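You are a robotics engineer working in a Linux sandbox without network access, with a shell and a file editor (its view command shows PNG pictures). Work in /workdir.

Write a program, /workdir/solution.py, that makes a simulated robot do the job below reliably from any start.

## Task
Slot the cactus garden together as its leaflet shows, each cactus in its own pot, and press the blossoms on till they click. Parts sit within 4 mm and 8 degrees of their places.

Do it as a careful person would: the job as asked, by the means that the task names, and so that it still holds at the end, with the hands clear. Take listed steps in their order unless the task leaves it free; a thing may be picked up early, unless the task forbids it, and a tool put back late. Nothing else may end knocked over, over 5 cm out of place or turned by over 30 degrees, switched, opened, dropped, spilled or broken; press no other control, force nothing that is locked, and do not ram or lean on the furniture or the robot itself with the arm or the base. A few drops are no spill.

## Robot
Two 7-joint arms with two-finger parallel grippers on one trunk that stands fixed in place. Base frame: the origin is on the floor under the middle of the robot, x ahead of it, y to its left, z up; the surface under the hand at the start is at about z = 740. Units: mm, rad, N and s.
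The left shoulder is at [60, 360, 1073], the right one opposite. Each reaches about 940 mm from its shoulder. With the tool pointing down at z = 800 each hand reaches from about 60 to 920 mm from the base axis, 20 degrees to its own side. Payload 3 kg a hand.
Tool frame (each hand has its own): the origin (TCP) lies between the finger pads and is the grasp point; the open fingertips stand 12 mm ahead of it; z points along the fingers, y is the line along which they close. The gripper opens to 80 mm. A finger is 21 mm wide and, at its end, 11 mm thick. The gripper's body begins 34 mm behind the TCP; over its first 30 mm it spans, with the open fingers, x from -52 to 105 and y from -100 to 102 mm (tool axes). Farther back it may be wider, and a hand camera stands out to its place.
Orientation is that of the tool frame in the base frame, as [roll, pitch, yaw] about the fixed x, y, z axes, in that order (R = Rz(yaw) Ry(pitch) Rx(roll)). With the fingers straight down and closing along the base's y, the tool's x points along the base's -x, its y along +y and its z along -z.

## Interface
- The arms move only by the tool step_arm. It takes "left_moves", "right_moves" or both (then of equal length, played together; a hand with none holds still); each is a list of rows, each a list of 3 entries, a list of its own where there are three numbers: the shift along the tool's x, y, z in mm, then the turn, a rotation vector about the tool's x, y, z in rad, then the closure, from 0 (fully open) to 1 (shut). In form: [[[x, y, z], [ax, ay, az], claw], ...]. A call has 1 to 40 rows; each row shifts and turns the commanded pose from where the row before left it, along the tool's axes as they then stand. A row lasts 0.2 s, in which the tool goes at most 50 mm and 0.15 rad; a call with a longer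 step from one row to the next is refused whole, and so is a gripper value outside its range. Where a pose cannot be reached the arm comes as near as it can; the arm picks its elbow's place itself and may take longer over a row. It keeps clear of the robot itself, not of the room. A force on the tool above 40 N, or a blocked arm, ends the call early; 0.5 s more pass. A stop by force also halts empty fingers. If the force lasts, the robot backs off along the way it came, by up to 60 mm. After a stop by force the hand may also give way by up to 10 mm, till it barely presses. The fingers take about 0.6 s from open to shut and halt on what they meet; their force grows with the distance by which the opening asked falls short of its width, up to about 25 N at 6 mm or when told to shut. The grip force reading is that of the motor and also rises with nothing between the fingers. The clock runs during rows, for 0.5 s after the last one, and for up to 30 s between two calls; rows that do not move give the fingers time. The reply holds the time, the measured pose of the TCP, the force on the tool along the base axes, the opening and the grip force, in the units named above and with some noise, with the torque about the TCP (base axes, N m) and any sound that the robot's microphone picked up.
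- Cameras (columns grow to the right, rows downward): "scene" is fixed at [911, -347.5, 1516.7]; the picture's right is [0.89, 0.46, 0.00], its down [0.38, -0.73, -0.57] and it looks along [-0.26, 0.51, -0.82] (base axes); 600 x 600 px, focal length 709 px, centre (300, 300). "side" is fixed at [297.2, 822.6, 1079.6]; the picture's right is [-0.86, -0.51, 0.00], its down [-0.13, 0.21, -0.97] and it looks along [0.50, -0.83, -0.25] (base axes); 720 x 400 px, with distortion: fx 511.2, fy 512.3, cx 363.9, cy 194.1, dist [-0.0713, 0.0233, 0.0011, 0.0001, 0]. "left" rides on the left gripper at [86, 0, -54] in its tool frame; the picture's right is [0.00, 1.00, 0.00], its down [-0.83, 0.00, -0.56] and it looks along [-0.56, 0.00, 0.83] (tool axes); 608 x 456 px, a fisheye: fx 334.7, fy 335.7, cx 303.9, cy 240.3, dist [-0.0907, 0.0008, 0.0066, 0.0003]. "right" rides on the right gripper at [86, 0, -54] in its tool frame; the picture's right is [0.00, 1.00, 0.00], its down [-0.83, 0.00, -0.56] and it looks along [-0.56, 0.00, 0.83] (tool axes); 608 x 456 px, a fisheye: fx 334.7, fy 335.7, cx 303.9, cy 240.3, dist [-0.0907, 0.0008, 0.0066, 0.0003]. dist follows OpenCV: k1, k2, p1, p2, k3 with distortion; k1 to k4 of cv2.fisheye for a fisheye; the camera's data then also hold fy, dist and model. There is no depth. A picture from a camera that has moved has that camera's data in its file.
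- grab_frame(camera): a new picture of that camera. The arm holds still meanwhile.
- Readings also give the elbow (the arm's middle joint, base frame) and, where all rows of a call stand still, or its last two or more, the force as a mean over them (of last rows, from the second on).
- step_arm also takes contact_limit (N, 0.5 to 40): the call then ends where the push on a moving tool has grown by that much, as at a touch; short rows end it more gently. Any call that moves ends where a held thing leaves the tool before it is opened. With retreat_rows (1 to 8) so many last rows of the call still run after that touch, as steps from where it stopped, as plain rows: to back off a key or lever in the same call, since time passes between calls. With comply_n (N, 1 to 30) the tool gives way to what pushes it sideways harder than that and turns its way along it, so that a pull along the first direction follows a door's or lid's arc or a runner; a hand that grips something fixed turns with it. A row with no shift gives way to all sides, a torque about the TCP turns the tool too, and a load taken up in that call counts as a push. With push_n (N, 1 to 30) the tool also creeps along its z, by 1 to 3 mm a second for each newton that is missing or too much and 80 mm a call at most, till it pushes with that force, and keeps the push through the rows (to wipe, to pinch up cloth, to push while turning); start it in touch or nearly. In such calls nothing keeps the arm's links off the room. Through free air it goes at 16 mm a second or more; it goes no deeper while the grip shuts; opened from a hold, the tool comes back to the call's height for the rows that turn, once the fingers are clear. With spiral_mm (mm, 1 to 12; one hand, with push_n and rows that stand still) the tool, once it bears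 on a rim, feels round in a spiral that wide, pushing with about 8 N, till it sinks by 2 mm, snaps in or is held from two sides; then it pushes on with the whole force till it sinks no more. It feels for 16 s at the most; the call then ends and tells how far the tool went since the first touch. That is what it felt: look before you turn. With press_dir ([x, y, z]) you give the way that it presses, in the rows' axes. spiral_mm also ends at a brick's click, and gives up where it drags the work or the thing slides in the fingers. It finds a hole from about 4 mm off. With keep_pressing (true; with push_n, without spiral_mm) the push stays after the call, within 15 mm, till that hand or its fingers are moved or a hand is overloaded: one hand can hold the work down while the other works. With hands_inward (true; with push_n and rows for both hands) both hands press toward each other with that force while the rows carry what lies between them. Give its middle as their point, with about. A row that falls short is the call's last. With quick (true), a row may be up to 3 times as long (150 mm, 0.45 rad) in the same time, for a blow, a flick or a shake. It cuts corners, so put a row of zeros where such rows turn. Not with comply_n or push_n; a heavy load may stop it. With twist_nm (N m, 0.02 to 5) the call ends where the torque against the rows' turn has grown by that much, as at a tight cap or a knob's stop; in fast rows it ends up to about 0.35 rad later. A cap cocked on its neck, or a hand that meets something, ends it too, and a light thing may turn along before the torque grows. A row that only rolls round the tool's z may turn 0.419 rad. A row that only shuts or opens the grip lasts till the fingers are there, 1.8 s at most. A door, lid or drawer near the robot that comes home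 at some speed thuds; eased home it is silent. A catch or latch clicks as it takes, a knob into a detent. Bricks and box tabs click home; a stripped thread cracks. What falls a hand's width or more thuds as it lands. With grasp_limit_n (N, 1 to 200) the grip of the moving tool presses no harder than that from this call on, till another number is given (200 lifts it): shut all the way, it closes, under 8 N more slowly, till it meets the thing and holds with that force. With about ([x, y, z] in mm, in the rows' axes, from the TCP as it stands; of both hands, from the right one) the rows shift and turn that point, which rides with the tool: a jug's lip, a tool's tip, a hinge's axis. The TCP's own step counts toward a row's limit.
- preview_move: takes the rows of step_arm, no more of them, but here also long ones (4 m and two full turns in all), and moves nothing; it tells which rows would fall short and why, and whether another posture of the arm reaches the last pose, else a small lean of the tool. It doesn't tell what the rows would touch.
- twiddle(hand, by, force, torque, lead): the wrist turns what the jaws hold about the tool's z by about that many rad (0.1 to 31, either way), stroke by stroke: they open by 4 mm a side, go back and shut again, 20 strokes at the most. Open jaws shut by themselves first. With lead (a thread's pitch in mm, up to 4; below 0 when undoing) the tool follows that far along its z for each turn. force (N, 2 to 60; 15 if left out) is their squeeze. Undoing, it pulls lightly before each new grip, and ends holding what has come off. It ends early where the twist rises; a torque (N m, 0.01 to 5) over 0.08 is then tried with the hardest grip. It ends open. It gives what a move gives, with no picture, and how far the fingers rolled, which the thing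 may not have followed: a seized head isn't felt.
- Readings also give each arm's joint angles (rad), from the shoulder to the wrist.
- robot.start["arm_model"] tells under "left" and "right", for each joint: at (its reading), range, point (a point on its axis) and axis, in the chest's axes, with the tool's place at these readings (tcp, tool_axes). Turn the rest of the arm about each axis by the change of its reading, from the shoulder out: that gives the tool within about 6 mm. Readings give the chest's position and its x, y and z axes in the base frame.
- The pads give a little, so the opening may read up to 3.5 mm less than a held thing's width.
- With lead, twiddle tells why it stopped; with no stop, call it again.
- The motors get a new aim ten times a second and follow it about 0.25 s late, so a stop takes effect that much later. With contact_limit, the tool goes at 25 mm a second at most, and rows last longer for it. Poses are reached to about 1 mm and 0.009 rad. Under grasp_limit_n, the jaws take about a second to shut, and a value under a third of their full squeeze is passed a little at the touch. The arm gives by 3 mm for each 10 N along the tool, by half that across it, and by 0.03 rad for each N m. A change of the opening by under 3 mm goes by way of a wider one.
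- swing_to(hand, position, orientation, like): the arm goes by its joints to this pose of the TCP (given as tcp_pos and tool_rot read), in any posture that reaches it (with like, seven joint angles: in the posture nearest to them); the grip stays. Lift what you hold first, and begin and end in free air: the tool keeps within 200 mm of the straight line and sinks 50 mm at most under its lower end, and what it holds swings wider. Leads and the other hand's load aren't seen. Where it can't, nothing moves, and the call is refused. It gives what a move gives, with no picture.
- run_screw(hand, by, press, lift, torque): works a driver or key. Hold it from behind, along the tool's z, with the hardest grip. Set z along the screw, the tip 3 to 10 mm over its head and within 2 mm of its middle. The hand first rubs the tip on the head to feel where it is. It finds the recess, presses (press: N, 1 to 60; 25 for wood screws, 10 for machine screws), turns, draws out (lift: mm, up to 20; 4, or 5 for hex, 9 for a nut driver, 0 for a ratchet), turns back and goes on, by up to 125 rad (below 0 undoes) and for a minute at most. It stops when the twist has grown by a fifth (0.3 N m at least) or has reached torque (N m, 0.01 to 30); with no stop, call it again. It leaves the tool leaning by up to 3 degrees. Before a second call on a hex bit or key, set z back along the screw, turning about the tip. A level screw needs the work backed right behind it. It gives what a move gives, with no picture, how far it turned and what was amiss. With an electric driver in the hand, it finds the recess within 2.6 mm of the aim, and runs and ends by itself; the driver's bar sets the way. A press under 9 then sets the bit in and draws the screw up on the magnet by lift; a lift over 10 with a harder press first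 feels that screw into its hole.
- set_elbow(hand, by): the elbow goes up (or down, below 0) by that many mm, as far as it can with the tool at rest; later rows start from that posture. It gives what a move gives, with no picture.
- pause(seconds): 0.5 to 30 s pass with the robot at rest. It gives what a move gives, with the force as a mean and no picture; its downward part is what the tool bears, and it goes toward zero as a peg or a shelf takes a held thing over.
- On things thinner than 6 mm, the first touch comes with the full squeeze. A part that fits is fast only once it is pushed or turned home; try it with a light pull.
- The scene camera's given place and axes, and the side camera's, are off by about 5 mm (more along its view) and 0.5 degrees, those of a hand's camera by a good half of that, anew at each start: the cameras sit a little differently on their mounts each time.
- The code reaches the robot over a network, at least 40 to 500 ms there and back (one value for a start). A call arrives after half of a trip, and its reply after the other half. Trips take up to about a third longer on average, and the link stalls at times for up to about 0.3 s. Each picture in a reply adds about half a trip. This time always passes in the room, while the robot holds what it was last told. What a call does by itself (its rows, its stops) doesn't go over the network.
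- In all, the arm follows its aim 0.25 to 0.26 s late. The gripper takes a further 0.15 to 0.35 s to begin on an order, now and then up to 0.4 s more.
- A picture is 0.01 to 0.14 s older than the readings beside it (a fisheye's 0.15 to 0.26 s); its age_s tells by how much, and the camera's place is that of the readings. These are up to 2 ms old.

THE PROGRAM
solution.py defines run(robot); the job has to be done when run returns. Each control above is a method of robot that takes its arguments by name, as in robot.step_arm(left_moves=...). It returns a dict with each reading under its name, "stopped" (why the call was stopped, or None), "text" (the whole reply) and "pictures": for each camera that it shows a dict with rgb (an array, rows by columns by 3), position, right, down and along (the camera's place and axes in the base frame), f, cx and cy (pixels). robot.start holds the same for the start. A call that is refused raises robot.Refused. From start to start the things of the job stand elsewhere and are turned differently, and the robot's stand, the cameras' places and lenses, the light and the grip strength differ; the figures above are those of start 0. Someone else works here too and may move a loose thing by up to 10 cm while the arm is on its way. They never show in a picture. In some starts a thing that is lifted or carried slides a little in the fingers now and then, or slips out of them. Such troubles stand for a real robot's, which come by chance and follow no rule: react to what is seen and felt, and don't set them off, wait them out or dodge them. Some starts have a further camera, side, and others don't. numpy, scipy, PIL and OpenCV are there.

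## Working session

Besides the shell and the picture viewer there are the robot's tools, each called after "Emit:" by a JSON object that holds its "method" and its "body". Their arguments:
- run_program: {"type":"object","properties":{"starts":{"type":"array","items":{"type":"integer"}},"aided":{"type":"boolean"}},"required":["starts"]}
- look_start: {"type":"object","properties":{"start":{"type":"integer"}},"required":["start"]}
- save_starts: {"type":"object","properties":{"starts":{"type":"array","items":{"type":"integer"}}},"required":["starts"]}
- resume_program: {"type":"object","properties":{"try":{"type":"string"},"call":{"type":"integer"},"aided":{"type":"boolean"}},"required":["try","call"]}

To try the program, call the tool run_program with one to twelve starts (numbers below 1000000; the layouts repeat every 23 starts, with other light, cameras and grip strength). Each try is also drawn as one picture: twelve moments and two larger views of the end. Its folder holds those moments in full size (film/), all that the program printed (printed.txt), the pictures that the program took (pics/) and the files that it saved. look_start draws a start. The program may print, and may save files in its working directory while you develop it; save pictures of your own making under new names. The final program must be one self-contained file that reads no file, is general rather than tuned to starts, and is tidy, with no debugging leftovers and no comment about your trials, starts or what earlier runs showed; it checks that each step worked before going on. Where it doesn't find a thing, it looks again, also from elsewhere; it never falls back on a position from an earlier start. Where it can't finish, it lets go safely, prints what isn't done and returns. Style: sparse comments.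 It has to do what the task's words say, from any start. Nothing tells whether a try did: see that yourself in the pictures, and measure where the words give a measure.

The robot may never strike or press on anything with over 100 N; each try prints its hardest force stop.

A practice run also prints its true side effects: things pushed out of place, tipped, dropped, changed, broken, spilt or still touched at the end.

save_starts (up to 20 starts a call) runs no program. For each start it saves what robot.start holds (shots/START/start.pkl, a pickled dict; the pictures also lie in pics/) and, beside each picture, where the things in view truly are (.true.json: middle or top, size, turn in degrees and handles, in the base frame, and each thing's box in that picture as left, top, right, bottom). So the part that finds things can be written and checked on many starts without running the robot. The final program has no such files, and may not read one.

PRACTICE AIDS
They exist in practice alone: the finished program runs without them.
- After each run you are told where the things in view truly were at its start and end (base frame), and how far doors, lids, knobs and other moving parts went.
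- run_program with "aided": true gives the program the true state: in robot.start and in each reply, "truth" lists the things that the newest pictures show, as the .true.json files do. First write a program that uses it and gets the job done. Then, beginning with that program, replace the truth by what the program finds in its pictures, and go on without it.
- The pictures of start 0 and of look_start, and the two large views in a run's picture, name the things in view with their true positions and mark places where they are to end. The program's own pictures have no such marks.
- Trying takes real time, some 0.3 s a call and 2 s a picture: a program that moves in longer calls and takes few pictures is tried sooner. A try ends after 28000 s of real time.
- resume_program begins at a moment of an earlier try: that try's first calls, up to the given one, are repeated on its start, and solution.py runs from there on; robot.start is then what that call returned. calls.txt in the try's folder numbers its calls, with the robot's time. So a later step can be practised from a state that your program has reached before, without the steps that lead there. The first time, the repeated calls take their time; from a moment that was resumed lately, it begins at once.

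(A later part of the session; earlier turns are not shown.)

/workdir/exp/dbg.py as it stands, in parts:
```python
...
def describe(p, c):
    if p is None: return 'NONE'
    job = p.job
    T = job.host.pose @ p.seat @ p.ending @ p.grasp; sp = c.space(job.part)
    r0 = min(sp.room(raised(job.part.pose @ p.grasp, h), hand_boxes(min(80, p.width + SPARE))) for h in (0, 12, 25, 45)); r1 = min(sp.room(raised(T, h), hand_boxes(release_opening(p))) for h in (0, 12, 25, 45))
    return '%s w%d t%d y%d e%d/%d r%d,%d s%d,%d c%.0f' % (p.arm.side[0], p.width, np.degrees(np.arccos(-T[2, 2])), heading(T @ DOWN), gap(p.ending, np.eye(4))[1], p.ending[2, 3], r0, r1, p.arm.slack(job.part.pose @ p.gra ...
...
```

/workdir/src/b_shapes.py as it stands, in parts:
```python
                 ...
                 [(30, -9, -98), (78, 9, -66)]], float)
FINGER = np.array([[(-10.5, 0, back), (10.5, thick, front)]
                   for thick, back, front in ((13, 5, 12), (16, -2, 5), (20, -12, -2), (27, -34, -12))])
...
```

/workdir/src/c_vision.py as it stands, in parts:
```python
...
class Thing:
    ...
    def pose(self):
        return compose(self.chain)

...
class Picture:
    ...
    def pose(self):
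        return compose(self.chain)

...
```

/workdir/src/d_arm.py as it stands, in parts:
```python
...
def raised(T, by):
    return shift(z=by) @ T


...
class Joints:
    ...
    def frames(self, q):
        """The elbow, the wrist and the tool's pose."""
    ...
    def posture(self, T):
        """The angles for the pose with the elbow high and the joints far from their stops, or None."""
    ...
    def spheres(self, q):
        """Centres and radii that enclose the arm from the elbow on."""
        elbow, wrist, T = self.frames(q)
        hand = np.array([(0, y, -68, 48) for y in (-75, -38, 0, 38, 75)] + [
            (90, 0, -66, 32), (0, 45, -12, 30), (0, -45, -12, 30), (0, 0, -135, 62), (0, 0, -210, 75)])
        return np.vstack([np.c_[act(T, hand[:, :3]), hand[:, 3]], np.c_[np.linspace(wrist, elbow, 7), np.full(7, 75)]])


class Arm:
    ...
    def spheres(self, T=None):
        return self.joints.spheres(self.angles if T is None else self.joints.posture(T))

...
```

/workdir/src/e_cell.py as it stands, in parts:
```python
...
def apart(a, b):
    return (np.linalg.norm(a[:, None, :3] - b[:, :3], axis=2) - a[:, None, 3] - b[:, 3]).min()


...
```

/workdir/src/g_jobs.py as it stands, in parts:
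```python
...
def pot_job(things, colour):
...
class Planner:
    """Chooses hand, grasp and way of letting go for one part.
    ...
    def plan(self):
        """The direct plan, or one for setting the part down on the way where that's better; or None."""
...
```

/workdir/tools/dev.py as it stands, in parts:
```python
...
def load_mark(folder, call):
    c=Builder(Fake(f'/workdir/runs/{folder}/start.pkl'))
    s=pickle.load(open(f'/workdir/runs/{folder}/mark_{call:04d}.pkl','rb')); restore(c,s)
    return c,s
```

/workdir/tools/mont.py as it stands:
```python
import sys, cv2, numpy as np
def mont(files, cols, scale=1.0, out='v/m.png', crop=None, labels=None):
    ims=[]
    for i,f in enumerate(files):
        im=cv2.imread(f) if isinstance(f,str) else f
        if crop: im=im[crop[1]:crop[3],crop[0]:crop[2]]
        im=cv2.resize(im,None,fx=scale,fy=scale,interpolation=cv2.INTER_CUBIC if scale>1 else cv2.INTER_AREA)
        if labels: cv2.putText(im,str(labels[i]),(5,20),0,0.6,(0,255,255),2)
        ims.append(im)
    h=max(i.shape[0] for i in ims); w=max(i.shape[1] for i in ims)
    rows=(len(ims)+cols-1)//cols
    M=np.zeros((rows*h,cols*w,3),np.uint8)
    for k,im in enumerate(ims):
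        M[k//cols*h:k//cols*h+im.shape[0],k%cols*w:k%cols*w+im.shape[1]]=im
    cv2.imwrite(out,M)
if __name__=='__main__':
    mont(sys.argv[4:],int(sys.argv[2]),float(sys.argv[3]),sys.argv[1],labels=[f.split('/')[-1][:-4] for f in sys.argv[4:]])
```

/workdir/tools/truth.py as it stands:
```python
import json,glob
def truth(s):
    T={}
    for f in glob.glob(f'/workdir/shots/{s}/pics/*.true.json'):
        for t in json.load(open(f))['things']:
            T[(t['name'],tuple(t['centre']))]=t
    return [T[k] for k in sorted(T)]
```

```bash
cd /workdir; cat src/h_work.py; cat exp/dbg.py exp/e6.py; cat tools/offline.py /tmp/t5.py; ls; ls tools
```

```text
# ---------------------------------------------------------------- handling the parts

FLAT_HELD = np.r_[2, 0.3, 2, np.radians([0.7, 2.5, 0.7])]
BULK_HELD = np.r_[2, 0.8, 2, np.radians([1.5, 2.5, 1.5])]
SLID = np.r_[5, 0.5, 5, np.radians([1.5, 8, 1.5])]
NUDGED = np.r_[6, 6, 0.5, np.radians([0.3, 0.3, 4])]
ASKEW = np.r_[3, 3, 4, np.radians([5, 6, 4])]
BORNE_OUT = 0.2


class Builder(Survey):
    def viewpoints(self, arm, groups, poses, axis):
        """Hand poses whose camera sees each group of points, clear of the other hand's poses; the best first."""
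        other, space, boxes = self.other(arm), self.space(), arm.boxes
        spheres = np.vstack([other.spheres()] + [other.spheres(T) for T in poses if other.slack(T)])
        centre, points = np.mean([g.mean(0) for g in groups], 0), np.vstack(groups)
        rated = []
        for azimuth, elevation, distance in lattice(range(0, 360, 20), (20, 30, 42, 58), (170, 215, 270, 340)):
            T = self.view(arm, centre, azimuth, elevation, distance)
            if arm.slack(T) < 10:
                continue
            own = arm.spheres(T)
            if apart(own, spheres) > 25 and self.wall_room(own) > 30 and space.room(T, boxes) > 20:
                camera = T @ arm.mount.pose
                seen = ~hidden(camera[:3, 3], points, [(other.pose, other.boxes), (T, boxes)], self.scene)
                shares = [s.mean() for s in np.split(seen, np.cumsum([len(g) for g in groups])[:-1])]
                along = 0.4 + 0.6 * abs(camera[:3, 2] @ axis)
                rated.append((np.prod(shares) ** (1 / len(shares)) * along / distance, T))
        return [T for _, T in sorted(rated, key=lambda r: -r[0])]

    def watch(self, arm, things, place, axis, poses=()):
        """Brings the arm's camera to where it sees the things near that place, if it can along the axis."""
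        groups = []
        for thing in things:
            points = act(thing.pose, thing.shape.edges[:, :3])
            distance = np.linalg.norm(points - place, axis=1)
            near = points[distance < max(45, np.sort(distance)[20])]
            groups.append(near[::len(near) // 40 + 1])
        return any(self.travel(arm, T) for T in self.viewpoints(arm, groups, list(poses), axis)[:24:2])

    def track(self, pictures, *things):
        """Updates the things, and what they stand on, from pictures taken near them."""
        for thing in things:
            if thing.carrier in self.arms:
                line_up(pictures, [thing], self.scene, thing.carrier.slip, SLID)
                continue
            family = ancestors(thing)
            line_up(pictures, family, self.scene, family[-1].link, NUDGED)
            for member in family[-2::-1]:
                line_up(pictures, [member], self.scene, member.link, ASKEW if member is thing else member.link.sigma)
        everything = list(dict.fromkeys(t for thing in things for t in ancestors(thing)))
        self.fit(pictures, everything)
        for thing in everything:
            if not thing.carrier:
                thing.link.set(thing.link.pose)
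        keep(self, pictures)

    def confirm(self, pictures, *things):
        """Tracks the things; raises Trouble, after a search, if one of them isn't where it was thought to be."""
        family = [t for thing in things for t in ancestors(thing)]
        before = [(t.link.pose, t.link.mean) for t in family]
        self.track(pictures, *things)
        shares = [agreement(pictures, [thing], self.scene) for thing in things]
        log("  agree", np.array(shares))
        for thing, share in zip(things, shares):
            if share < BORNE_OUT:
                for t, (pose, mean) in zip(family, before):
                    t.link.pose, t.link.mean = pose, mean
                if thing.carrier in self.arms:
                    raise Trouble("the %s is not as it was in the hand" % thing.name)
                self.look_for(thing)
                raise Trouble("the %s was not where it had been" % thing.name)

    def overview(self, place):
        """Pictures from a few sides, by the hands that are free."""
        pictures = []
        for arm in sorted(self.arms, key=lambda a: np.linalg.norm(a.shoulder - place)):
            if not arm.held and len(pictures) < 3:
                self.park(self.other(arm))
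                for azimuth, elevation in ((-60, 55), (0, 70), (45, 50)):
                    pictures += self.look(arm, place, heading(self.things["base"].pose) + azimuth * arm.sign, elevation, 320)
        return pictures

    def look_for(self, thing):
        """Searches round its last place for the thing, and first for what it stood on."""
        pictures = self.overview(thing.pose[:3, 3])
        for member in ancestors(thing)[::-1]:
            before, carrier = member.pose, member.carrier
            line_up(pictures, [member], self.scene, member.link, NUDGED)
            log("  look for", member.name, agreement(pictures, [member], self.scene))
            if agreement(pictures, [member], self.scene) > 0.3:
                continue
            member.put(before, carrier=carrier)
            turns = (0, 90) if member.name.endswith("pot") else (0, 30) if member.name.startswith("blossom") else (0,)
            heights = {0, round(before[2, 3] - self.table)} if carrier else {0}
            if not any(self.find(pictures, member, before, (140, 140), shift(z=z), turns=turns) for z in heights):
                keep(self, pictures)
                raise Lost("the %s is not to be found" % member.name)
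            flipped = abs(heading(inv(before) @ member.pose)) > 90
            member.put(member.pose @ turn("z", 180 * flipped), AT_REST)
            log("  found", member.name, between(before, member.pose) * DEG)
        self.track(pictures, thing)

    def pick(self, plan):
        arm, part = plan.arm, plan.job.part
        self.park(self.other(arm))
        arm.grip(80)
        T, before = part.pose @ plan.grasp, part.pose
        pictures = [self.picture(arm)] if self.watch(arm, [part], T[:3, 3], T[:3, 1]) else []
        if pictures:
            self.confirm(pictures, part)
        arm.grip(min(plan.width + SPARE, 80))
        if not self.travel(arm, raised(part.pose @ plan.grasp, 55)):
            raise Trouble("no way to the " + part.name)
        latest = self.picture(arm)
        self.confirm([latest], part)
        self.track(pictures + [latest], part)
        log(" pick", between(before, part.pose) * DEG, [agreement([p], [part], self.scene).round(2).item() for p in pictures + [latest]])
        T = part.pose @ plan.grasp
        if not (arm.move(raised(T, 30), 15) and arm.move(T, 5, contact_limit=6)):
            log(" short by", (arm.reading - T)[:3, 3], sound(arm))
            raise Trouble("the fingers met something at the " + part.name)
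        arm.run([T] * 2)
        arm.grip(0)
        log(" width", arm.width, plan.width, arm.force)
        least = POT[0] if part.name.endswith("pot") else plan.width
        if not least - 3.7 < arm.width < plan.width + 2.5:
            arm.grip(min(plan.width + SPARE, 80))
            raise Trouble("missed the " + part.name)
        arm.held, arm.slip = part, Link(np.eye(4), BULK_HELD if part.shape.mask is None else FLAT_HELD)
        part.put(arm.pose @ inv(plan.grasp), carrier=arm)
        if not arm.move(shift(*part.pose[:3, 2] * 25) @ arm.pose, 5, contact_limit=10):
            raise Trouble("the %s did not come free" % part.name)
        arm.move(raised(arm.pose, 25), 20)
        if part.name.endswith("pot"):
            places, before = [part.pose @ turn("z", a) for a in range(-48, 49, 12)], part.pose
            results = self.try_places([self.picture(arm)], part, places, np.r_[5, 5, 2, np.radians([2, 2, 6])])
            part.put(results[0][1], carrier=arm)
            log(" in hand", arm.width, between(before, part.pose) * DEG, np.array([r[0] for r in results[:5]]))

    def aim(self, plan, height, lead=None):
        """The hand's pose that holds the part so high over its seat."""
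        job, attitude = plan.job, plan.ending if lead is None else lead
        return job.host.pose @ plan.seat @ shift(z=height) @ attitude @ inv(job.part.pose) @ plan.arm.pose

    def place(self, plan):
        job, arm, observer = plan.job, plan.arm, self.other(plan.arm)
        entry = job.depth - plan.ending[2, 3] * (plan.ending[2, 2] == 1)
        if not self.travel(arm, self.aim(plan, entry + 20)):
            self.park(observer)
            if not self.travel(arm, self.aim(plan, entry + 20)):
                raise Trouble("no way to the place of the " + job.part.name)
        place = act(job.host.pose @ plan.seat, job.depth * Z)
        poses = [raised(arm.pose, h) for h in (60, -entry / 2, -entry - 20)]
        watching = self.watch(observer, [job.part, job.host], place, arm.pose[:3, 1], poses)
        for height in (entry + 5, entry + 3):
            pictures = [self.picture(a) for a in [arm] + [observer] * watching]
            self.confirm(pictures, job.part, job.host)
            log(" slip", between(np.eye(4), arm.slip.pose) * DEG, "off", between(job.host.pose @ plan.seat, job.part.pose) * DEG, watching)
            if not arm.move(self.aim(plan, height, job.lead), 10):
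                raise Trouble("the %s hand can't line up the %s" % (arm.side, job.part.name))
        mark(self, "hover " + job.part.name, plan)
        if not arm.reaches(self.aim(plan, 0)):
            log(" observer away")
            self.park(observer)
        if not self.insert(plan):
            arm.move(self.aim(plan, entry + 10, job.lead), 10)
            raise Trouble("the %s won't go in" % job.part.name)
        self.release(plan)

    def insert(self, plan):
        """Lowers the part; where it meets an edge on the way, it tries a little to each side."""
        job, arm = plan.job, plan.arm
        axes, start, arm.clicked = (job.host.pose @ plan.seat)[:3, :3], arm.pose, False
        ends = [self.aim(plan, 1, job.lead)] * (job.lead is not None) + [self.aim(plan, -3)]
        for offset in job.offsets if job.depth else job.offsets[:1]:
            sunk = max(0, (start - arm.pose)[:3, 3] @ axes[:, 2] - 2.5)
            above = shift(*axes @ (offset - sunk * Z)) @ start
            way = [shift(*axes[:, 2] * 2.5) @ arm.pose, above, above] if offset.any() else [start]
            for T in ends:
                way += straight(way[-1], shift(*axes @ offset) @ T, 1.2 if job.depth < 30 else 2.5, 0.004)
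            arm.run(way, contact_limit=4)
            self.check_hold(arm)
            left = (arm.reading - ends[-1])[:3, 3] @ axes[:, 2] - 3
            log(" insert", offset[:2], left, bool(arm.reply["stopped"]), sound(arm))
            if job.clicks and not arm.clicked and left < PEG - 2:
                arm.move(shift(*axes @ (offset - 4 * Z)) @ ends[-1], 1.2, contact_limit=14)
                log(" press", (arm.reading - ends[-1])[:3, 3] @ axes[:, 2] - 3, sound(arm))
            if arm.clicked if job.clicks else left < 2.5:
                return True
        return False

    def release(self, plan):
        job, arm = plan.job, plan.arm
        arm.held = None
        arm.grip(release_opening(plan))
        job.part.put(job.host.pose @ plan.seat, PLAY if job.depth else AT_REST, job.host)
        arm.move(raised(arm.pose, 50), 10)
        pictures = [self.picture(a) for a in self.arms]
        self.confirm(pictures, job.part)
        log(" placed", between(job.host.pose @ plan.seat, job.part.pose) * DEG)

    def check_hold(self, arm):
        """Raises Trouble if the hand has lost its part."""
        if arm.held and arm.width < 2:
            part, arm.held = arm.held, None
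            part.put(part.pose)
            mark(self, "dropped " + part.name)
            keep(self, self.overview(part.pose[:3, 3] * (1, 1, 0) + self.table * Z))
            raise Lost("the %s has slipped out of the hand" % part.name)

    def recover(self):
        """After a mishap: the hands rise clear of the things."""
        for arm in self.arms:
            if arm.held:
                arm.grip(0)
            if self.space().room(arm.pose, arm.boxes) < 15:
                arm.move(raised(arm.pose, 50), 10, contact_limit=15)
            self.check_hold(arm)

    def seated(self, job):
        part = job.part
        if part.carrier is not job.host:
            return False
        middle = shift(z=height_of(part) / 2)
        gaps = [gap(job.seat @ turn("z", angle) @ middle, part.link.pose @ middle) for angle in job.turns]
        return any(mm < 3.2 and degrees < 6.5 for mm, degrees in gaps)

    def attempt(self, job, later=None):
        """Carries the part one stage on. With later, only a stop on the way is made, if one is needed."""
        plan = Planner(self, job, later).plan()
        log(job.part.name, describe(plan, self))
        if later and job.part.carrier not in self.arms and (not plan or plan.job is job):
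            return True
        if plan and job.part.carrier not in self.arms:
            self.pick(plan)
            plan = Planner(self, job, later).plan()
            log("  then", describe(plan, self))
        if not plan:
            raise Lost("there's no room for the hand to handle the " + job.part.name)
        self.place(plan)
        return bool(later) or self.seated(job)

    def install(self, job, later=None):
        for _ in range(7):
            try:
                if self.attempt(job, later and later()):
                    return
            except Lost:
                raise
            except Trouble as trouble:
                print("Trying again:", trouble); log("TROUBLE", trouble)
                mark(self, "trouble")
                self.recover()
        raise Lost("too many tries with the " + job.part.name)

    def build(self):
        steps = leaflet_steps(self.things)
        fence = steps[0][0]

        def fenced():
            moved = Thing("fence", fence.part.shape, fence.host.pose @ fence.seat)
            return [moved] + [t for t in self.scene if t is not fence.part and t.carrier is not fence.host]

        for job in steps[1]:
            self.install(job, fenced)
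        for jobs in steps:
            for job in easiest_order(self, jobs):
                self.install(job)
                compare(self, self.robot.truth, [job.part.name, 'base'])
                mark(self, job.part.name + ' done')
        for arm in self.arms:
            self.park(arm)
import pickle, time, os, traceback
np.set_printoptions(precision=2, suppress=True, linewidth=200)
DEG = np.r_[1, 1, 1, 57.3, 57.3, 57.3]
CALLS = [0]
def log(*a):
    with open('log.txt', 'a') as f: print(file=f, *[round(float(x), 2) if isinstance(x, (float, np.floating)) else np.array(x, float) if isinstance(x, tuple) else x for x in a])
TRUE = {'base': 'garden base', 'fence': 'picket fence', 'sign': 'yellow sign'}
def true_name(n):
    if n.startswith(('broad', 'pegged')) and 'rack' not in n: return n + ' cactus half'
    if n.startswith('blossom'): return 'pink blossom'
    return TRUE.get(n, n)
def compare(cell, truth, names=None):
    if not truth: return
    out = []
    for t in cell.scene:
        c = [x for x in truth if x['name'] == true_name(t.name)]
        if not c or names and t.name not in names: continue
        h = t.shape.boxes[:, 1, 2].max()
        p = act(t.pose, np.array([0, 0, h / 2]))
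        x = min(c, key=lambda x: np.linalg.norm(p - x['centre']))
        m = 60 if 'blossom' in t.name else 180
        out.append('%s %s %.1f%s' % (t.name, np.round(p - x['centre'], 1), (heading(t.pose) - x['yaw'] - 90 + m / 2) % m - m / 2, ' tilt %d' % x['tilt'] if x['tilt'] else ''))
    log('; '.join(out))
_shapes = {}
def shape_for(n):
    if n.startswith(('blossom', 'leaflet')): n = n.split()[0]
    if n not in _shapes:
        _shapes[n] = (board_shape() if n == 'base' else leaflet_shape() if n == 'leaflet' else block_shape(36, 230, 16) if n == 'fence block'
            else block_shape(210, 80, 22) if n == 'broad rack' else block_shape(170, 116, 22) if n == 'pegged rack'
            else plate_shape(n, 'white', 10) if n == 'fence' else plate_shape(n, 'yellow', 10) if n == 'sign' else blossom_shape() if n == 'blossom'
            else pot_shape(n.split()[0]) if n.endswith('pot') else plate_shape(n, n.split()[1], 24))
    return _shapes[n]
def link_state(l): return (l.pose, l.mean, l.sigma)
def link_from(s):
    l = Link(s[1], s[2]); l.pose = s[0]; return l
def state_of(cell):
    key = {id(t): n for n, t in cell.things.items()}
    key.update({id(a): a.side for a in cell.arms})
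    return dict(things={n: (link_state(t.link), key.get(id(t.carrier))) for n, t in cell.things.items()},
                arms=[dict(link=link_state(a.link), slip=link_state(a.slip), mount=link_state(a.mount), opening=a.opening, held=key.get(id(a.held)),
                           reply={k: v for k, v in a.reply.items() if k != 'pictures'}) for a in cell.arms],
                table=cell.table, wall=cell.wall, call=CALLS[0])
def restore(cell, s):
    cell.things = {n: Thing(n, shape_for(n)) for n in s['things']}
    by = dict(cell.things, left=cell.arms[0], right=cell.arms[1])
    for n, (l, c) in s['things'].items():
        cell.things[n].link, cell.things[n].carrier = link_from(l), by.get(c)
    for a, d in zip(cell.arms, s['arms']):
        a.link, a.slip, a.mount, a.opening, a.held, a.reply = link_from(d['link']), link_from(d['slip']), link_from(d['mount']), d['opening'], by.get(d['held']), d['reply']
    cell.table, cell.wall = s['table'], s['wall']
def mark(cell, name, plan=None):
    s = state_of(cell); s['name'] = name
    if plan: s['plan'] = dict(arm=plan.arm.side, grasp=plan.grasp, width=plan.width, seat=plan.seat, ending=plan.ending, stop=plan.job.depth == 0)
    pickle.dump(s, open('mark_%04d.pkl' % CALLS[0], 'wb'))
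    log('#%d %s t=%.0f cpu=%.0f' % (CALLS[0], name, max(a.reply['t'] for a in cell.arms), time.process_time()))
def keep(cell, pictures):
    s = state_of(cell)
    s['pics'] = [dict(data={k: v for k, v in p.data.items()}, hand=link_state(p.chain[0]), now=any(p.chain[0] is a.link for a in cell.arms), arm=int(p.chain[1] is cell.arms[1].mount), hands=p.hands) for p in pictures]
    pickle.dump(s, open('fit_%04d.pkl' % CALLS[0], 'wb'))
class Counted:
    def __init__(s, robot, start=None):
        s.robot, s.Refused, s.start, s.last, s.truth = robot, robot.Refused, start or robot.start, None, robot.start.get('truth')
        s.seen = {}
        pickle.dump(s.start, open('start.pkl', 'wb'))
    def __getattr__(s, name):
        def call(**k):
            CALLS[0] += 1
            s.last = r = getattr(s.robot, name)(**k)
            s.truth = r.get('truth') or s.truth
            for t in r.get('truth') or []:
                key = t['name']
                if key == 'pink blossom': continue
                old = s.seen.get(key)
                if old is None or np.linalg.norm(np.array(old['centre']) - t['centre']) > 3 or abs(old['tilt'] - t['tilt']) > 5:
                    s.seen[key] = t
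                    with open('moves.txt', 'a') as f: f.write('%d %s %s yaw %s tilt %s%s\n' % (CALLS[0], key, t['centre'], t['yaw'], t['tilt'], '' if old else ' FIRST'))
            with open('replies.txt', 'a') as f:
                rows = k.get('left_moves') or k.get('right_moves') or []
                f.write('%d %s %s n=%d %s\n   %s\n' % (CALLS[0], name, 'L' if 'left_moves' in k else 'R' if 'right_moves' in k else '', len(rows), {a: b for a, b in k.items() if 'moves' not in a}, r['text'].replace('\n', ' | ')))
            return r
        return call
def resumed(robot, folder, call, cls=None):
    start = pickle.load(open('/workdir/runs/%s/start.pkl' % folder, 'rb'))
    cell = (cls or Builder)(Counted(robot, start))
    f = '/workdir/runs/%s/mark_%04d.pkl' % (folder, call)
    s = pickle.load(open(f if os.path.exists(f) else f.replace('mark_', 'fit_'), 'rb'))
    restore(cell, s); CALLS[0] = call
    return cell, s
def plan_from(cell, job, s):
    p = s['plan']
    return Plan(0, job, cell.arms[p['arm'] == 'right'], p['grasp'], p['width'], p['seat'], p['ending'])
def describe(p, c):
    if p is None: return 'NONE'
    job = p.job
    T = job.host.pose @ p.seat @ p.ending @ p.grasp; sp = c.space(job.part)
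    r0 = min(sp.room(raised(job.part.pose @ p.grasp, h), hand_boxes(min(80, p.width + SPARE))) for h in (0, 12, 25, 45)); r1 = min(sp.room(raised(T, h), hand_boxes(release_opening(p))) for h in (0, 12, 25, 45))
    return '%s w%d t%d y%d e%d/%d r%d,%d s%d,%d c%.0f' % (p.arm.side[0], p.width, np.degrees(np.arccos(-T[2, 2])), heading(T @ DOWN), gap(p.ending, np.eye(4))[1], p.ending[2, 3], r0, r1, p.arm.slack(job.part.pose @ p.grasp), p.arm.slack(T), p.cost) + (' @%s/%d' % (job.seat[:3, 3].astype(int), heading(job.seat)) if job.depth == 0 else '')
def sound(arm):
    return ' '.join(l for l in arm.reply['text'].split('\n') if not l.startswith(('left', 'right', 'chest', 't:', 'stopped', 'truth')))[:200]
def run(robot):
    import resource
    c = Builder(Counted(robot))
    try:
        keep(c, c.survey())
        compare(c, robot.start.get('truth'))
        mark(c, 'surveyed')
        c.build()
        print('ALL DONE')
    except Exception as e:
        log(traceback.format_exc()); print('FAILED', repr(e)[:200])
    print('calls', CALLS[0], 'rss', resource.getrusage(0).ru_maxrss // 1000, 'cpu', round(time.process_time()))
exec(open('/workdir/tools/dev.py').read())
def fake_cell(n, cls=None):
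    c=(cls or Builder)(Fake(f'/workdir/shots/{n}/start.pkl')); T={}
    for t in truth(n): T.setdefault(t['name'],[]).append(t)
    def P(t):
        lean=t['tilt']
        return shift(*t['centre'])@turn('z',t['yaw']+90)@turn('y',lean if 'pegged tall' in t['name'] else 0)@shift(z=-t['size'][2]/2)
    for name in ['base','fence','sign']+[k+' '+x for k in ('broad','pegged') for x in CACTI]+[x+' pot' for x in POCKETS]:
        if true_name(name) in T: c.things[name]=Thing(name,shape_for(name),P(T[true_name(name)][0]))
        else: print('missing',name)
    sh=blossom_shape()
    for i,t in enumerate(T['pink blossom']): c.things['blossom %d'%i]=Thing('blossom %d'%i,sh,P(t)@turn('z',-90))
    c.things['fence block']=Thing('fence block',shape_for('fence block'),c.things['fence'].pose@shift(z=-6))
    c.things['broad rack']=Thing('broad rack',shape_for('broad rack'),c.things['broad paddle'].pose@shift(-25,0,-4))
    c.things['pegged rack']=Thing('pegged rack',shape_for('pegged rack'),c.things['pegged paddle'].pose@turn('z',-90)@shift(-50,0,-4))
    pics=[c.picture(a,c.robot.start['pictures'][a.side]) for a in c.arms]
    c.find_leaflets(pics,c.things['base'])
    return c
exec(open('/workdir/tools/offline.py').read())
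def log(*a): pass
for n in map(int,sys.argv[1:]):
    c=fake_cell(n); th=c.things; t0=time.time()
    groups=leaflet_steps(th); out=[]
    f=th['fence']
    for j in groups[1]:
        later=[t for t in c.scene if t is not f and not (t.carrier is th['base'] and t.name.endswith('pot'))]+[Thing('f',f.shape,th['base'].pose@groups[0][0].seat)]
        p=Planner(c,j,later).plan()
        if p and not p.job.depth:
            out.append('PRE '+p.job.part.name[0]+': '+describe(p,c)); p.job.part.put(p.job.host.pose@p.seat,carrier=th['base'])
    for g in groups:
        for j in easiest_order(c,g):
            for k in range(3):
                p=Planner(c,j).plan()
                if not p or (p.cost>8 and j.part.name!='sign') or p.cost>16 or len(sys.argv)==2: out.append(j.part.name+': '+describe(p,c))
                j.part.put(j.host.pose@(p.seat if p else j.seat))
                if not p or p.job is j: break
    print(n,'%.0fs'%(time.time()-t0),' | '.join(out),flush=True)
exp
pics
runs
shots
solution.py
src
start0
tools
v
build.sh
cam.py
dev.py
joints.py
mont.py
offline.py
paramfit.py
show.py
truth.py
use.sh
```

```bash
cd /workdir; ls runs | tail -12; cat tools/dev.py tools/show.py; cat /tmp/t7.py; cat /tmp/p7.py; ls shots/0 shots/0/pics
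```

```text
013_start0
014_start0
015_start0
016_start0
017_start0
018_start0
019_start1
019_start10
019_start12
019_start2
019_start20
019_start5
import sys, json, glob, pickle, time
sys.path.insert(0,'/workdir/tools')
import numpy as np, cv2
np.set_printoptions(precision=2, suppress=True, linewidth=200)
for f in sorted(glob.glob('/workdir/src/*.py')):
    exec(compile(open(f).read(), f, 'exec'))
from mont import mont
import cam as camtool
from truth import truth
def cam_pose(d):
    T=np.eye(4); T[:3,:4]=np.column_stack([d['right'],d['down'],d['along'],d['position']])
    u,_,v=np.linalg.svd(T[:3,:3]); T[:3,:3]=u@v
    return T
def overlay(pic, things, scene, scale=3, crop=None, gain=1.5, reach=3):
    im=np.clip(pic.data['rgb'][:,:,::-1].astype(np.float32)*gain,0,255).astype(np.uint8)
    im=cv2.resize(im,None,fx=scale,fy=scale,interpolation=cv2.INTER_CUBIC)
    alluv=[]
    for s in sightings([pic],things,scene,reach):
        f,v=s.match(np.zeros(s.count),1.0)
        alluv.append(s.uv)
        for uv,val in zip(s.uv,v):
            c=(0,255,0) if val>0.35 else (0,255,255) if val>0.12 else (0,0,255)
            cv2.circle(im,tuple(np.rint(((uv+0.5)*scale-0.5)*16).astype(int)),16 if scale>1.5 else 8,c,-1,cv2.LINE_AA,4)
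    if crop=='auto' and alluv:
        a=np.vstack(alluv); crop=(max(0,int(a[:,0].min())-15),max(0,int(a[:,1].min())-15),int(a[:,0].max())+15,int(a[:,1].max())+15)
    if crop and crop!='auto': im=im[int(crop[1]*scale):int(crop[3]*scale),int(crop[0]*scale):int(crop[2]*scale)]
    return im
exec(open('/workdir/exp/dbg.py').read())
class Fake:
    Refused=Exception
    def __init__(s,f):
        s.start=pickle.load(open(f,'rb')); s.start.setdefault('arm_model',pickle.load(open('/workdir/runs/017_start0/start.pkl','rb'))['arm_model'])
def load_fit(folder, call):
    c=Builder(Fake(f'/workdir/runs/{folder}/start.pkl'))
    s=pickle.load(open(f'/workdir/runs/{folder}/fit_{call:04d}.pkl','rb')); restore(c,s)
    pics=[Picture(p['data'],[c.arms[p['arm']].link if p['now'] else link_from(p['hand']),c.arms[p['arm']].mount],c.arms[p['arm']].white,p['hands']) for p in s['pics']]
    return c,pics
def load_mark(folder, call):
    c=Builder(Fake(f'/workdir/runs/{folder}/start.pkl'))
    s=pickle.load(open(f'/workdir/runs/{folder}/mark_{call:04d}.pkl','rb')); restore(c,s)
    return c,s
exec(open('/workdir/tools/dev.py').read())
# show.py folder call names(comma) scale [crop radius]
c,pics=load_fit(sys.argv[1],int(sys.argv[2]))
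things=[c.things[n] for n in sys.argv[3].split(',')]
sc=float(sys.argv[4]) if len(sys.argv)>4 else 1.5
ims=[]
for p in pics:
    crop=None
    if len(sys.argv)>5:
        r=int(sys.argv[5]); z=float(sys.argv[6]) if len(sys.argv)>6 else 10
        uv=p.project(act(inv(p.pose)@things[0].pose,np.array([[0,0,z]])))[0][0]
        crop=(max(0,uv[0]-r),max(0,uv[1]-r),max(0,uv[0]-r)+2*r,max(0,uv[1]-r)+2*r)
    ims.append(overlay(p,things,c.scene,sc,crop,gain=1.3))
mont(ims,2,1,'/workdir/v/a.png')
exec(open('/workdir/tools/offline.py').read())
def log(*a): pass
def hb(opening):
    boxes = [[(-21, -102, -60), (21, 102, -34)], [(-25, -102, -105), (25, 102, -60)], [(-32, -45, -105), (32, 45, -60)],
             [(-52, -17, -82), (-30, 17, -45)], [(70, -22, -84), (110, 22, -48)],
             [(30, -9, -98), (78, 9, -66)], [(-48, -48, -270), (48, 48, -105)]]
    for side, (thick, back, front) in itertools.product((1, -1), ((13, 5, 12), (16, -2, 5), (20, -12, -2), (27, -34, -12))):
        a, b = sorted((side * opening / 2, side * (opening / 2 + thick)))
        boxes.append([(-10.5, a, back), (10.5, b, front)])
    return np.array(boxes, float)
def width_at(a):
    c,s=abs(np.cos(np.radians(a))),abs(np.sin(np.radians(a)))
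    return min(53*c+45*s-2*min(c,s), (53+21*s)/(c+1e-9), (45+21*c)/(s+1e-9))

def best_grasp(c,pot,aligned,roll,rng):
    sp=c.space(pot)
    def pose(p):
        return pot.pose@shift(z=32+p[5])@turn('z',p[0])@shift(p[3],p[4])@turn('y',p[1])@turn('x',p[2])@DOWN
    def score(p,bar):
        w=width_at(p[0]); T=pose(p); bx=hb(min(80,w+8+2*abs(p[4])))
        if w+6+2*abs(p[4])>80: return -99,None
        room=sp.room(T,bx)
        pen=abs(p[1])/30+abs(p[2])/5+abs(p[3])/8+abs(p[4])/6+(p[5]+4)/6
        if min(room,12)-pen<bar: return -99,None
        room=min(room,sp.room(T@shift(z=-15),bx),sp.room(T@shift(z=-35),bx))
        s,arm=max((a.slack(T),i) for i,a in enumerate(c.arms))
        if s<=0: return -99,None
        return min(room,12)-pen-20/(s+1), '%s y%d t%d r%d x%d y%d z%d R%.0f s%.0f'%('lr'[arm],*p,room,s)
    lo,hi=np.array([-1e3,-55,-roll,-10,-8,-4]),np.array([1e3,55,roll,10,8,2])
    P=rng.uniform(lo,hi,(900,6)); P[:,0]=rng.integers(0,4,900)*90 if aligned else rng.uniform(0,360,900)
    pool=[]
    for p in P:
        v,t=score(p,pool[-1][0] if len(pool)>=5 else -50)
        if t: pool=sorted(pool+[(v,t,p)],key=lambda r:-r[0])[:5]
    out=[]
    for v,t,p in pool:
        for k in range(120):
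            q=np.clip(p+rng.normal(size=6)*np.array([0 if aligned else 8,6,3,3,2,2])*(1-k/150),lo,hi)
            v2,t2=score(q,v)
            if v2>v: v,t,p=v2,t2,q
        out.append((v,t))
    return max(out) if out else (-99,'-')
for a in sys.argv[1:]:
    n=int(a[:-1]); col={'b':'blue','o':'orange','c':'cream'}[a[-1]]
    c=fake_cell(n); th=c.things; B=th['base'].pose; pot=th[col+' pot']; rng=np.random.default_rng(0)
    f0=th['fence'].pose; out=[]
    for after,aligned,roll in ((0,1,0),(0,0,0),(0,0,12),(1,1,0)):
        th['fence'].put(B@fence_job(th).seat if after else f0)
        out.append('%-34s'%best_grasp(c,pot,aligned,roll,rng)[1])
    print('%3s'%a,' | '.join(out),flush=True)
exec(open('/workdir/tools/dev.py').read())
import re
def replies(run):
    L=open(f'/workdir/runs/{run}/replies.txt').read().split('\n')
    return {int(L[i].split()[0]):(L[i],L[i+1]) for i in range(0,len(L)-1,2)}
def vec(t,k): return np.array(json.loads(re.search(k+r': (\[[^\]]*\])',t).group(1)))
for run in sys.argv[1:]:
    R=replies(run); fits=sorted(int(f[-8:-4]) for f in glob.glob(f'/workdir/runs/{run}/fit_*.pkl')); n=0
    for k,(h,t) in R.items():
        if 'contact_limit' in h and 'stopped' in t:
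            side='left' if ' L ' in h else 'right'
            c,_=load_fit(run,max(f for f in fits if f<k)); arm=c.arms[side=='right']
            T=shift(*vec(t,side+'_tcp_pos')); T[:3,:3]=Rotation.from_euler('xyz',vec(t,side+'_tool_rot')).as_matrix()
            w=float(re.search(side+r'_gripper_width: ([\d.]+)',t).group(1)); out=[]
            for th in c.scene:
                if th is arm.held: continue
                P=act(inv(T)@th.pose,th.shape.hull); P=P[np.linalg.norm(P,axis=1)<200]
                if not len(P): continue
                d=np.array([distance_to_boxes(p[None],hand_boxes(w)) for p in P]); i=d.argmin()
                if d[i]<9: out.append('%s %.1f at %s'%(th.name,d[i],P[i].round()))
            if out: print(run,k,'w%.0f'%w,'; '.join(out)); n+=1
            if n>=5: break
shots/0:
pics
start.pkl

shots/0/pics:
000_left.json
000_left.png
000_left.true.json
000_right.json
000_right.png
000_right.true.json
000_scene.json
000_scene.png
000_scene.true.json
000_side.json
000_side.png
000_side.true.json
```

View /workdir/start0/pics/000_scene.png

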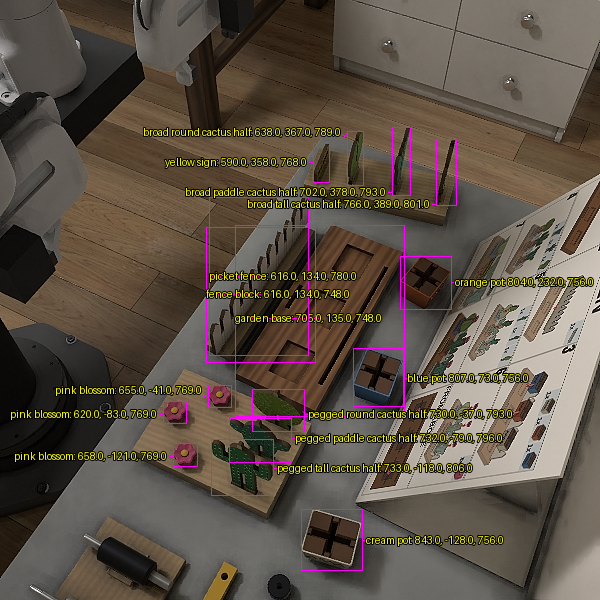

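```bash
cd /workdir; export OMP_NUM_THREADS=1 OPENBLAS_NUM_THREADS=1; python /tmp/p7.py 019_start2 019_start5 019_start10 019_start12 019_start20 2>&1 | head -40; cat /tmp/p9.py
```

```text
019_start2 39 w77 blue pot 4.1 at [ 7. 34.  8.]
019_start2 51 w77 pegged round 7.4 at [ 76. -29. -46.]; blue pot 2.9 at [ 5. 36.  8.]
019_start2 63 w77 blue pot 3.5 at [ -6. -35.  12.]
019_start2 76 w77 pegged round 7.6 at [ 77. -30. -47.]; blue pot 3.0 at [ 6. 36. 11.]
019_start2 87 w77 blue pot 4.2 at [ -7. -34.   8.]
019_start5 39 w77 blue pot 3.1 at [ 9. 35.  8.]
019_start5 50 w77 blue pot 4.0 at [ 9. 34.  9.]
019_start5 60 w77 pegged round 7.9 at [ 29. -73. -34.]; blue pot 4.0 at [ -6. -35.   9.]
019_start5 70 w77 pegged round 7.5 at [ 28. -74. -34.]; blue pot 3.4 at [ -6. -35.   9.]
019_start5 81 w77 pegged round 7.9 at [ 29. -72. -35.]; blue pot 4.2 at [ 8. 34. 12.]
019_start10 44 w66 pegged tall 6.9 at [ 69.  29. -51.]; blue pot 4.4 at [ 9. 29.  4.]
019_start10 147 w52 pegged round 6.9 at [ 22.  87. -27.]
019_start12 87 w52 base 8.0 at [  8. -40.  20.]
019_start12 121 w52 pegged round 7.8 at [  -9. -107.  -28.]
019_start12 145 w63 fence 8.5 at [  29. -102.  -33.]; orange pot 3.9 at [-8. 28.  2.]
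019_start12 408 w24 broad tall 8.3 at [-2. -5. 16.]; pegged tall 6.4 at [-2. -8. 17.]
019_start12 437 w24 pegged paddle 6.5 at [ 4.  8. 17.]
019_start20 83 w63 fence 8.9 at [ 30. -66. -44.]; blue pot 5.4 at [ -3. -55.   2.]; cream pot 4.3 at [ -7. -27.   3.]
019_start20 139 w52 broad paddle 9.0 at [-30.  97. -31.]
019_start20 140 w52 broad paddle 8.7 at [-29.  97. -30.]
019_start20 141 w52 broad paddle 8.7 at [-29.  98. -30.]
019_start20 142 w52 broad paddle 8.1 at [-29. 104. -34.]
exec(open('/tmp/p7.py').read().split('for run in')[0])
im=np.full((640,1500,3),255,np.uint8)
def px(a,z,o): return (int(o+a*4),int(560+z*4))
def boxes(o,ax,col):
    for b in hand_boxes(50): cv2.rectangle(im,px(b[0,ax],b[0,2],o),px(b[1,ax],b[1,2],o),col,1)
boxes(280,0,(200,200,200)); boxes(980,1,(200,200,200))
for run in sys.argv[1:]:
    R=replies(run); fits=sorted(int(f[-8:-4]) for f in glob.glob(f'/workdir/runs/{run}/fit_*.pkl')); last=None
    for k,(h,t) in R.items():
        hit='contact_limit\': 6' in h and 'stopped in' in t
        free=h.split()[1]=='step_arm' and ' n=1 ' in h
        if not (hit or free) or k<fits[0]: continue
        side='left' if ' L ' in h else 'right'
        c,_=load_mark(run,fits[0]) if 0 else load_fit(run,max(f for f in fits if f<k)); arm=c.arms[side=='right']
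        T=shift(*vec(t,side+'_tcp_pos')); T[:3,:3]=Rotation.from_euler('xyz',vec(t,side+'_tool_rot')).as_matrix()
        if T[2,3]>900: continue
        P=np.vstack([act(inv(T)@th.pose,th.shape.hull) for th in c.scene if th is not arm.held])
        P=P[P[:,2]<-15]
        col=(0,0,255) if hit else (0,130,0)
        for p in P[(abs(P[:,1])<98)&(abs(P[:,1])>30)&(abs(P[:,0])<48)]: cv2.circle(im,px(p[0],p[2],280),1 if hit else 2,col,-1)
        for p in P[(abs(P[:,1])<=30)&(abs(P[:,0])<118)&(P[:,0]>-66)&~hit]: cv2.circle(im,px(p[0],p[2],280),2,(255,100,0),-1)
        for p in P[(abs(P[:,0])<25)&(abs(P[:,1])<125)]: cv2.circle(im,px(p[1],p[2],980),1 if hit else 2,col,-1)
cv2.imwrite('/workdir/v/a.png',im)
```

```bash
cd /workdir; export OMP_NUM_THREADS=1 OPENBLAS_NUM_THREADS=1; python - <<'E'
import re
s=open('src/b_shapes.py').read()
old=s[s.index('BODY = '):s.index('FINGER = ')]
new='''BODY = np.array([[(-32, -103, -105), (32, 103, -33)], [(-48, -48, -270), (48, 48, -105)],
                 [(-52, -17, -82), (-30, 17, -45)], [(70, -22, -84), (110, 22, -48)],
                 [(30, -9, -98), (78, 9, -66)]], float)
'''
open('src/b_shapes.py','w').write(s.replace(old,new))
E
(python /tmp/t5.py 0 1 2 3 4 5 6 7 8 9 10 11 > /tmp/o1.txt 2>&1 &) ; python /tmp/t5.py 12 13 14 15 16 17 18 19 20 21 22 > /tmp/o2.txt 2>&1; sleep 15; cat /tmp/o1.txt /tmp/o2.txt
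```

```text
0 13s PRE c: r w45 t8 y39 e0/0 r6,8 s15,17 c22 @[-36 -68  16]/-50 | cream pot: l w53 t23 y1 e9/3 r10,5 s41,39 c11
1 18s PRE o: l w67 t21 y-150 e0/0 r3,12 s33,38 c17 @[-36   0  16]/-15 | blue pot: r w53 t8 y0 e0/0 r1,2 s18,19 c19 | cream pot: l w53 t15 y0 e4/2 r8,3 s18,44 c12
2 15s PRE b: r w67 t45 y-45 e0/0 r6,9 s32,8 c30 @[-36  68  16]/0 | PRE o: l w67 t8 y134 e0/0 r6,8 s19,23 c15 @[-36 -14  16]/0 | blue pot: l w53 t13 y0 e13/5 r4,2 s54,44 c16
3 10s PRE b: r w65 t14 y-175 e0/0 r5,11 s18,26 c14 @[-36  82  16]/-15
4 12s PRE o: l w66 t8 y-36 e0/0 r2,12 s14,35 c19 @[-36   0  16]/15 | cream pot: r w53 t9 y1 e4/2 r9,4 s3,53 c12
5 11s PRE b: r w67 t8 y22 e0/0 r4,12 s20,34 c16 @[-36  82  16]/-15 | PRE o: l w58 t15 y0 e0/0 r4,11 s14,53 c16 @[-36 -14  16]/-15
6 10s PRE b: l w67 t29 y-29 e0/0 r6,17 s19,38 c16 @[-36  68  16]/15
7 12s cream pot: r w53 t17 y2 e9/3 r7,4 s12,52 c13 | orange pot: l w53 t15 y-179 e0/0 r3,10 s17,46 c10
8 13s PRE b: r w60 t8 y0 e0/0 r4,14 s23,42 c15 @[-36  68  16]/-15 | cream pot: r w53 t17 y2 e9/3 r10,7 s6,50 c13
9 9s PRE b: r w67 t15 y-171 e0/0 r5,12 s18,49 c16 @[-36  82  16]/-29 | blossom 1: r w22 t15 y90 e0/0 r2,9 s55,53 c11
10 9s blue pot: r w53 t0 y45 e0/0 r5,7 s4,36 c9 | cream pot: r w53 t23 y-133 e9/3 r10,8 s53,28 c10
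11 13s PRE b: r w52 t8 y-133 e0/0 r4,11 s20,23 c15 @[-36  82  16]/-29 | PRE o: l w65 t8 y24 e0/0 r7,9 s21,37 c13 @[-36 -14  16]/0 | cream pot: l w53 t15 y2 e4/2 r7,4 s12,33 c12
12 9s cream pot: l w53 t19 y1 e13/5 r11,4 s18,45 c13
13 16s PRE o: l w60 t0 y-13 e0/0 r5,16 s18,51 c12 @[-36   0  16]/0 | blue pot: r w53 t13 y-178 e13/5 r14,3 s10,22 c14 | cream pot: r w53 t17 y3 e9/3 r5,5 s6,49 c16
14 11s PRE b: r w51 t7 y-167 e0/0 r9,14 s16,23 c15 @[-36  68  16]/89 | cream pot: l w53 t15 y-1 e13/5 r8,6 s19,46 c11
15 11s PRE b: r w65 t8 y-169 e0/0 r4,14 s23,25 c14 @[-36  68  16]/-15 | cream pot: r w53 t15 y3 e4/2 r4,9 s13,52 c11
16 15s PRE b: r w67 t15 y-157 e0/0 r6,12 s23,36 c27 @[-36  68  16]/-15 | PRE o: l w65 t8 y142 e0/0 r11,7 s31,24 c13 @[-36 -14  16]/-15 | blue pot: l w53 t15 y179 e13/5 r3,3 s34,53 c19
17 16s PRE o: l w65 t0 y-7 e0/0 r6,16 s23,54 c12 @[-36   0  16]/15 | blue pot: l w53 t8 y89 e0/0 r3,5 s6,18 c34 @[-36  82  16]/89 | blue pot: l w53 t15 y179 e13/5 r6,4 s59,53 c16
18 11s cream pot: r w53 t15 y-1 e0/0 r10,7 s6,51 c8 | blue pot: r w53 t15 y179 e13/5 r11,2 s23,12 c16
19 18s PRE b: r w48 t8 y170 e0/0 r9,6 s25,26 c22 @[-36  68  16]/89 | PRE o: l w58 t0 y178 e0/0 r6,7 s18,54 c14 @[-36 -14  16]/15 | blue pot: l w53 t13 y-2 e13/5 r7,5 s57,51 c12 | cream pot: l w53 t17 y0 e9/3 r2,2 s18,47 c22 | orange pot: l w53 t0 y-2 e0/0 r2,9 s53,48 c8
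20 14s cream pot: r w53 t8 y0 e0/0 r2,13 s10,51 c10 | blue pot: r w53 t15 y0 e13/5 r14,6 s28,35 c11 | orange pot: NONE
21 12s blue pot: l w53 t19 y-3 e13/5 r5,6 s5,56 c16
22 10s PRE o: l w64 t8 y131 e0/0 r2,10 s9,19 c22 @[-36   0  16]/15
```

```bash
cd /workdir; tail -32 runs/019_start10/log.txt | cut -c1-260; grep -n "swing_to" runs/019_start10/replies.txt | tail -4 | cut -c1-330; ls runs/019_start1 runs/019_start1/pics | head -60
```

```text
#233 trouble t=402 cpu=48
orange pot r w53 t15 y45 e0/0 r10,10 s29,36 c4
refused it found no way there; nothing moved
refused it found no way there; nothing moved
refused it found no way there; nothing moved
  agree [0.52]
refused it found no way there; nothing moved
refused it found no way there; nothing moved
refused it found no way there; nothing moved
TROUBLE no way to the orange pot
#245 trouble t=415 cpu=49
orange pot r w53 t15 y45 e0/0 r10,10 s28,36 c4
refused it found no way there; nothing moved
refused it found no way there; nothing moved
refused it found no way there; nothing moved
  agree [0.54]
refused it found no way there; nothing moved
refused it found no way there; nothing moved
refused it found no way there; nothing moved
TROUBLE no way to the orange pot
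#257 trouble t=429 cpu=51
Traceback (most recent call last):
  File "solution.py", line 1667, in run
    c.build()
    ~~~~~~~^^
  File "solution.py", line 1556, in build
    self.install(job)
    ~~~~~~~~~~~~^^^^^
  File "solution.py", line 1542, in install
    raise Lost("too many tries with the " + job.part.name)
<run_path>.Lost: too many tries with the orange pot

375:244 swing_to  n=0 {'hand': 'right', 'position': [508.94788556733687, -29.099966573822606, 1100.0], 'orientation': [3.1372538190026455, 0.44791546885236544, -1.7449456193475141], 'like': [0.6956652863861754, -0.12246910714436289, -0.12490827418412895, 2.23266314540242, 0.4554497366442497, 0.773650481278406, -1.116223216080401
379:249 swing_to  n=0 {'hand': 'right', 'position': [520.7757222763454, 38.95487783390557, 960.0], 'orientation': [3.136419702419771, 0.2370097769207482, -1.7461658234516872], 'like': [0.7159903960380001, 0.24686958614075472, -0.024974446602106393, 2.1015891895138896, 0.2771932737369494, 0.6327074327295604, -0.9148525628140702]}
381:251 swing_to  n=0 {'hand': 'right', 'position': [508.6766658209349, -29.6622810761927, 885.6531118017232], 'orientation': [3.1362268690638957, 0.4464492087555034, -1.7462308011574197], 'like': [0.5913690077067542, 0.2651839008442221, 0.05225890048287077, 2.3206621000138012, 0.9301493615423886, 0.36614247199147343, -1.6052662
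387:256 swing_to  n=0 {'hand': 'right', 'position': [508.6102105409521, -29.92717134579609, 1080.0], 'orientation': [3.1376927596160322, 0.44849833799712524, -1.7460401723231738], 'like': [0.7133589895790831, -0.10266808862925303, -0.13898726966741043, 2.2621740350455166, 0.4799999899741525, 0.727422673170661, -1.144990452261306
runs/019_start1:
calls.txt
film
film.png
fit_0030.pkl
log.txt
mark_0030.pkl
moves.txt
pics
printed.txt
replies.txt
solution.py
start.pkl

runs/019_start1/pics:
000_left.json
000_left.png
000_right.json
000_right.png
000_scene.json
000_scene.png
000_side.json
000_side.png
003_left.json
003_left.png
006_left.json
006_left.png
008_left.json
008_left.png
011_left.json
011_left.png
013_left.json
013_left.png
015_left.json
015_left.png
018_left.json
018_left.png
022_right.json
022_right.png
024_right.json
024_right.png
027_right.json
027_right.png
029_right.json
029_right.png
032_right.json
032_right.png
034_right.json
034_right.png
037_right.json
037_right.png
```

```bash
cd /workdir; export OMP_NUM_THREADS=1 OPENBLAS_NUM_THREADS=1; cat > /tmp/q1.py <<'E'
exec(open('/workdir/tools/dev.py').read())
c,s=load_mark('019_start10',245)
a=c.arms[1]; o=c.arms[0]
p=Planner(c,pot_job(c.things,'orange')).plan(); print(describe(p,c))
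G=raised(c.things['orange pot'].pose@p.grasp,55)
print('goal',G[:3,3], np.degrees(a.joints.posture(G)), 'limits',np.degrees(a.joints.limits))
print('now',a.pose[:3,3],np.degrees(a.angles)); print('other',o.pose[:3,3],np.degrees(o.angles), [x if x.ndim==1 else 0 for x in o.joints.frames(o.angles)])
print(apart(a.spheres(G),o.spheres()), [x if x.ndim==1 else 0 for x in a.joints.frames(a.joints.posture(G))])
A,B=a.spheres(G),o.spheres()
D=np.linalg.norm(A[:,None,:3]-B[:,:3],axis=2)-A[:,None,3]-B[:,3]; i,j=np.unravel_index(D.argmin(),D.shape); print(A[i],B[j],i,j)
E
python /tmp/q1.py; sed -n '/^#1[5-9]/,/^#233/p' runs/019_start10/log.txt | tail -42 | head -14 | cut -c1-200; grep -n "refused\|Refused" runs/019_start10/calls.txt | head -3; grep -c refused runs/019_start*/log.txt; tail -12 runs/019_start10/calls.txt | cut -c1-250
```

```text
r w53 t8 y45 e0/0 r5,7 s29,41 c4
goal [530.86 103.03 823.79] [-49.01  38.42   3.48 101.53   9.65  39.89 -89.33] limits [[-164.    -99.   -164.     37.24 -164.    -33.   -119.  ]
 [ 164.     99.    164.    174.    164.    179.    209.  ]]
now [ 508.78  -28.71 1100.27] [-38.79  -7.22   6.07 128.11 -26.3   44.4   64.11]
other [ 380.09  174.65 1013.24] [ 28.59 -27.27   1.49 155.27   0.8   51.91  -0.57] [array([  -4.23,  391.93, 1391.96]), array([ 303.05,  217.41, 1220.53]), 0]
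-1.1464669399877039 [array([ 234.36, -166.8 , 1269.71]), array([ 455.51,   51.29, 1029.31]), 0]
[ 418.65   14.94 1069.37   75.  ] [ 342.43  109.22 1081.6    48.  ] 11 0
refused it found no way there; nothing moved
TROUBLE no way to the orange pot
#185 trouble t=349 cpu=42
orange pot r w53 t15 y45 e0/0 r10,10 s29,36 c4
refused it found no way there; nothing moved
refused it found no way there; nothing moved
refused it found no way there; nothing moved
refused it found no way there; nothing moved
refused it found no way there; nothing moved
refused it found no way there; nothing moved
  agree [0.51]
refused it found no way there; nothing moved
refused it found no way there; nothing moved
refused it found no way there; nothing moved
runs/019_start1/log.txt:0
runs/019_start10/log.txt:63
runs/019_start12/log.txt:3
runs/019_start2/log.txt:0
runs/019_start20/log.txt:0
runs/019_start5/log.txt:0
183 403.9 s step_arm
184 407.1 s swing_to
185 409.5 s swing_to
186 409.9 s grab_frame
187 411.7 s step_arm
188 415.0 s swing_to
189 417.1 s step_arm
190 420.6 s swing_to
191 423.1 s swing_to
192 423.5 s grab_frame
193 425.3 s step_arm
194 429.4 s swing_to
```

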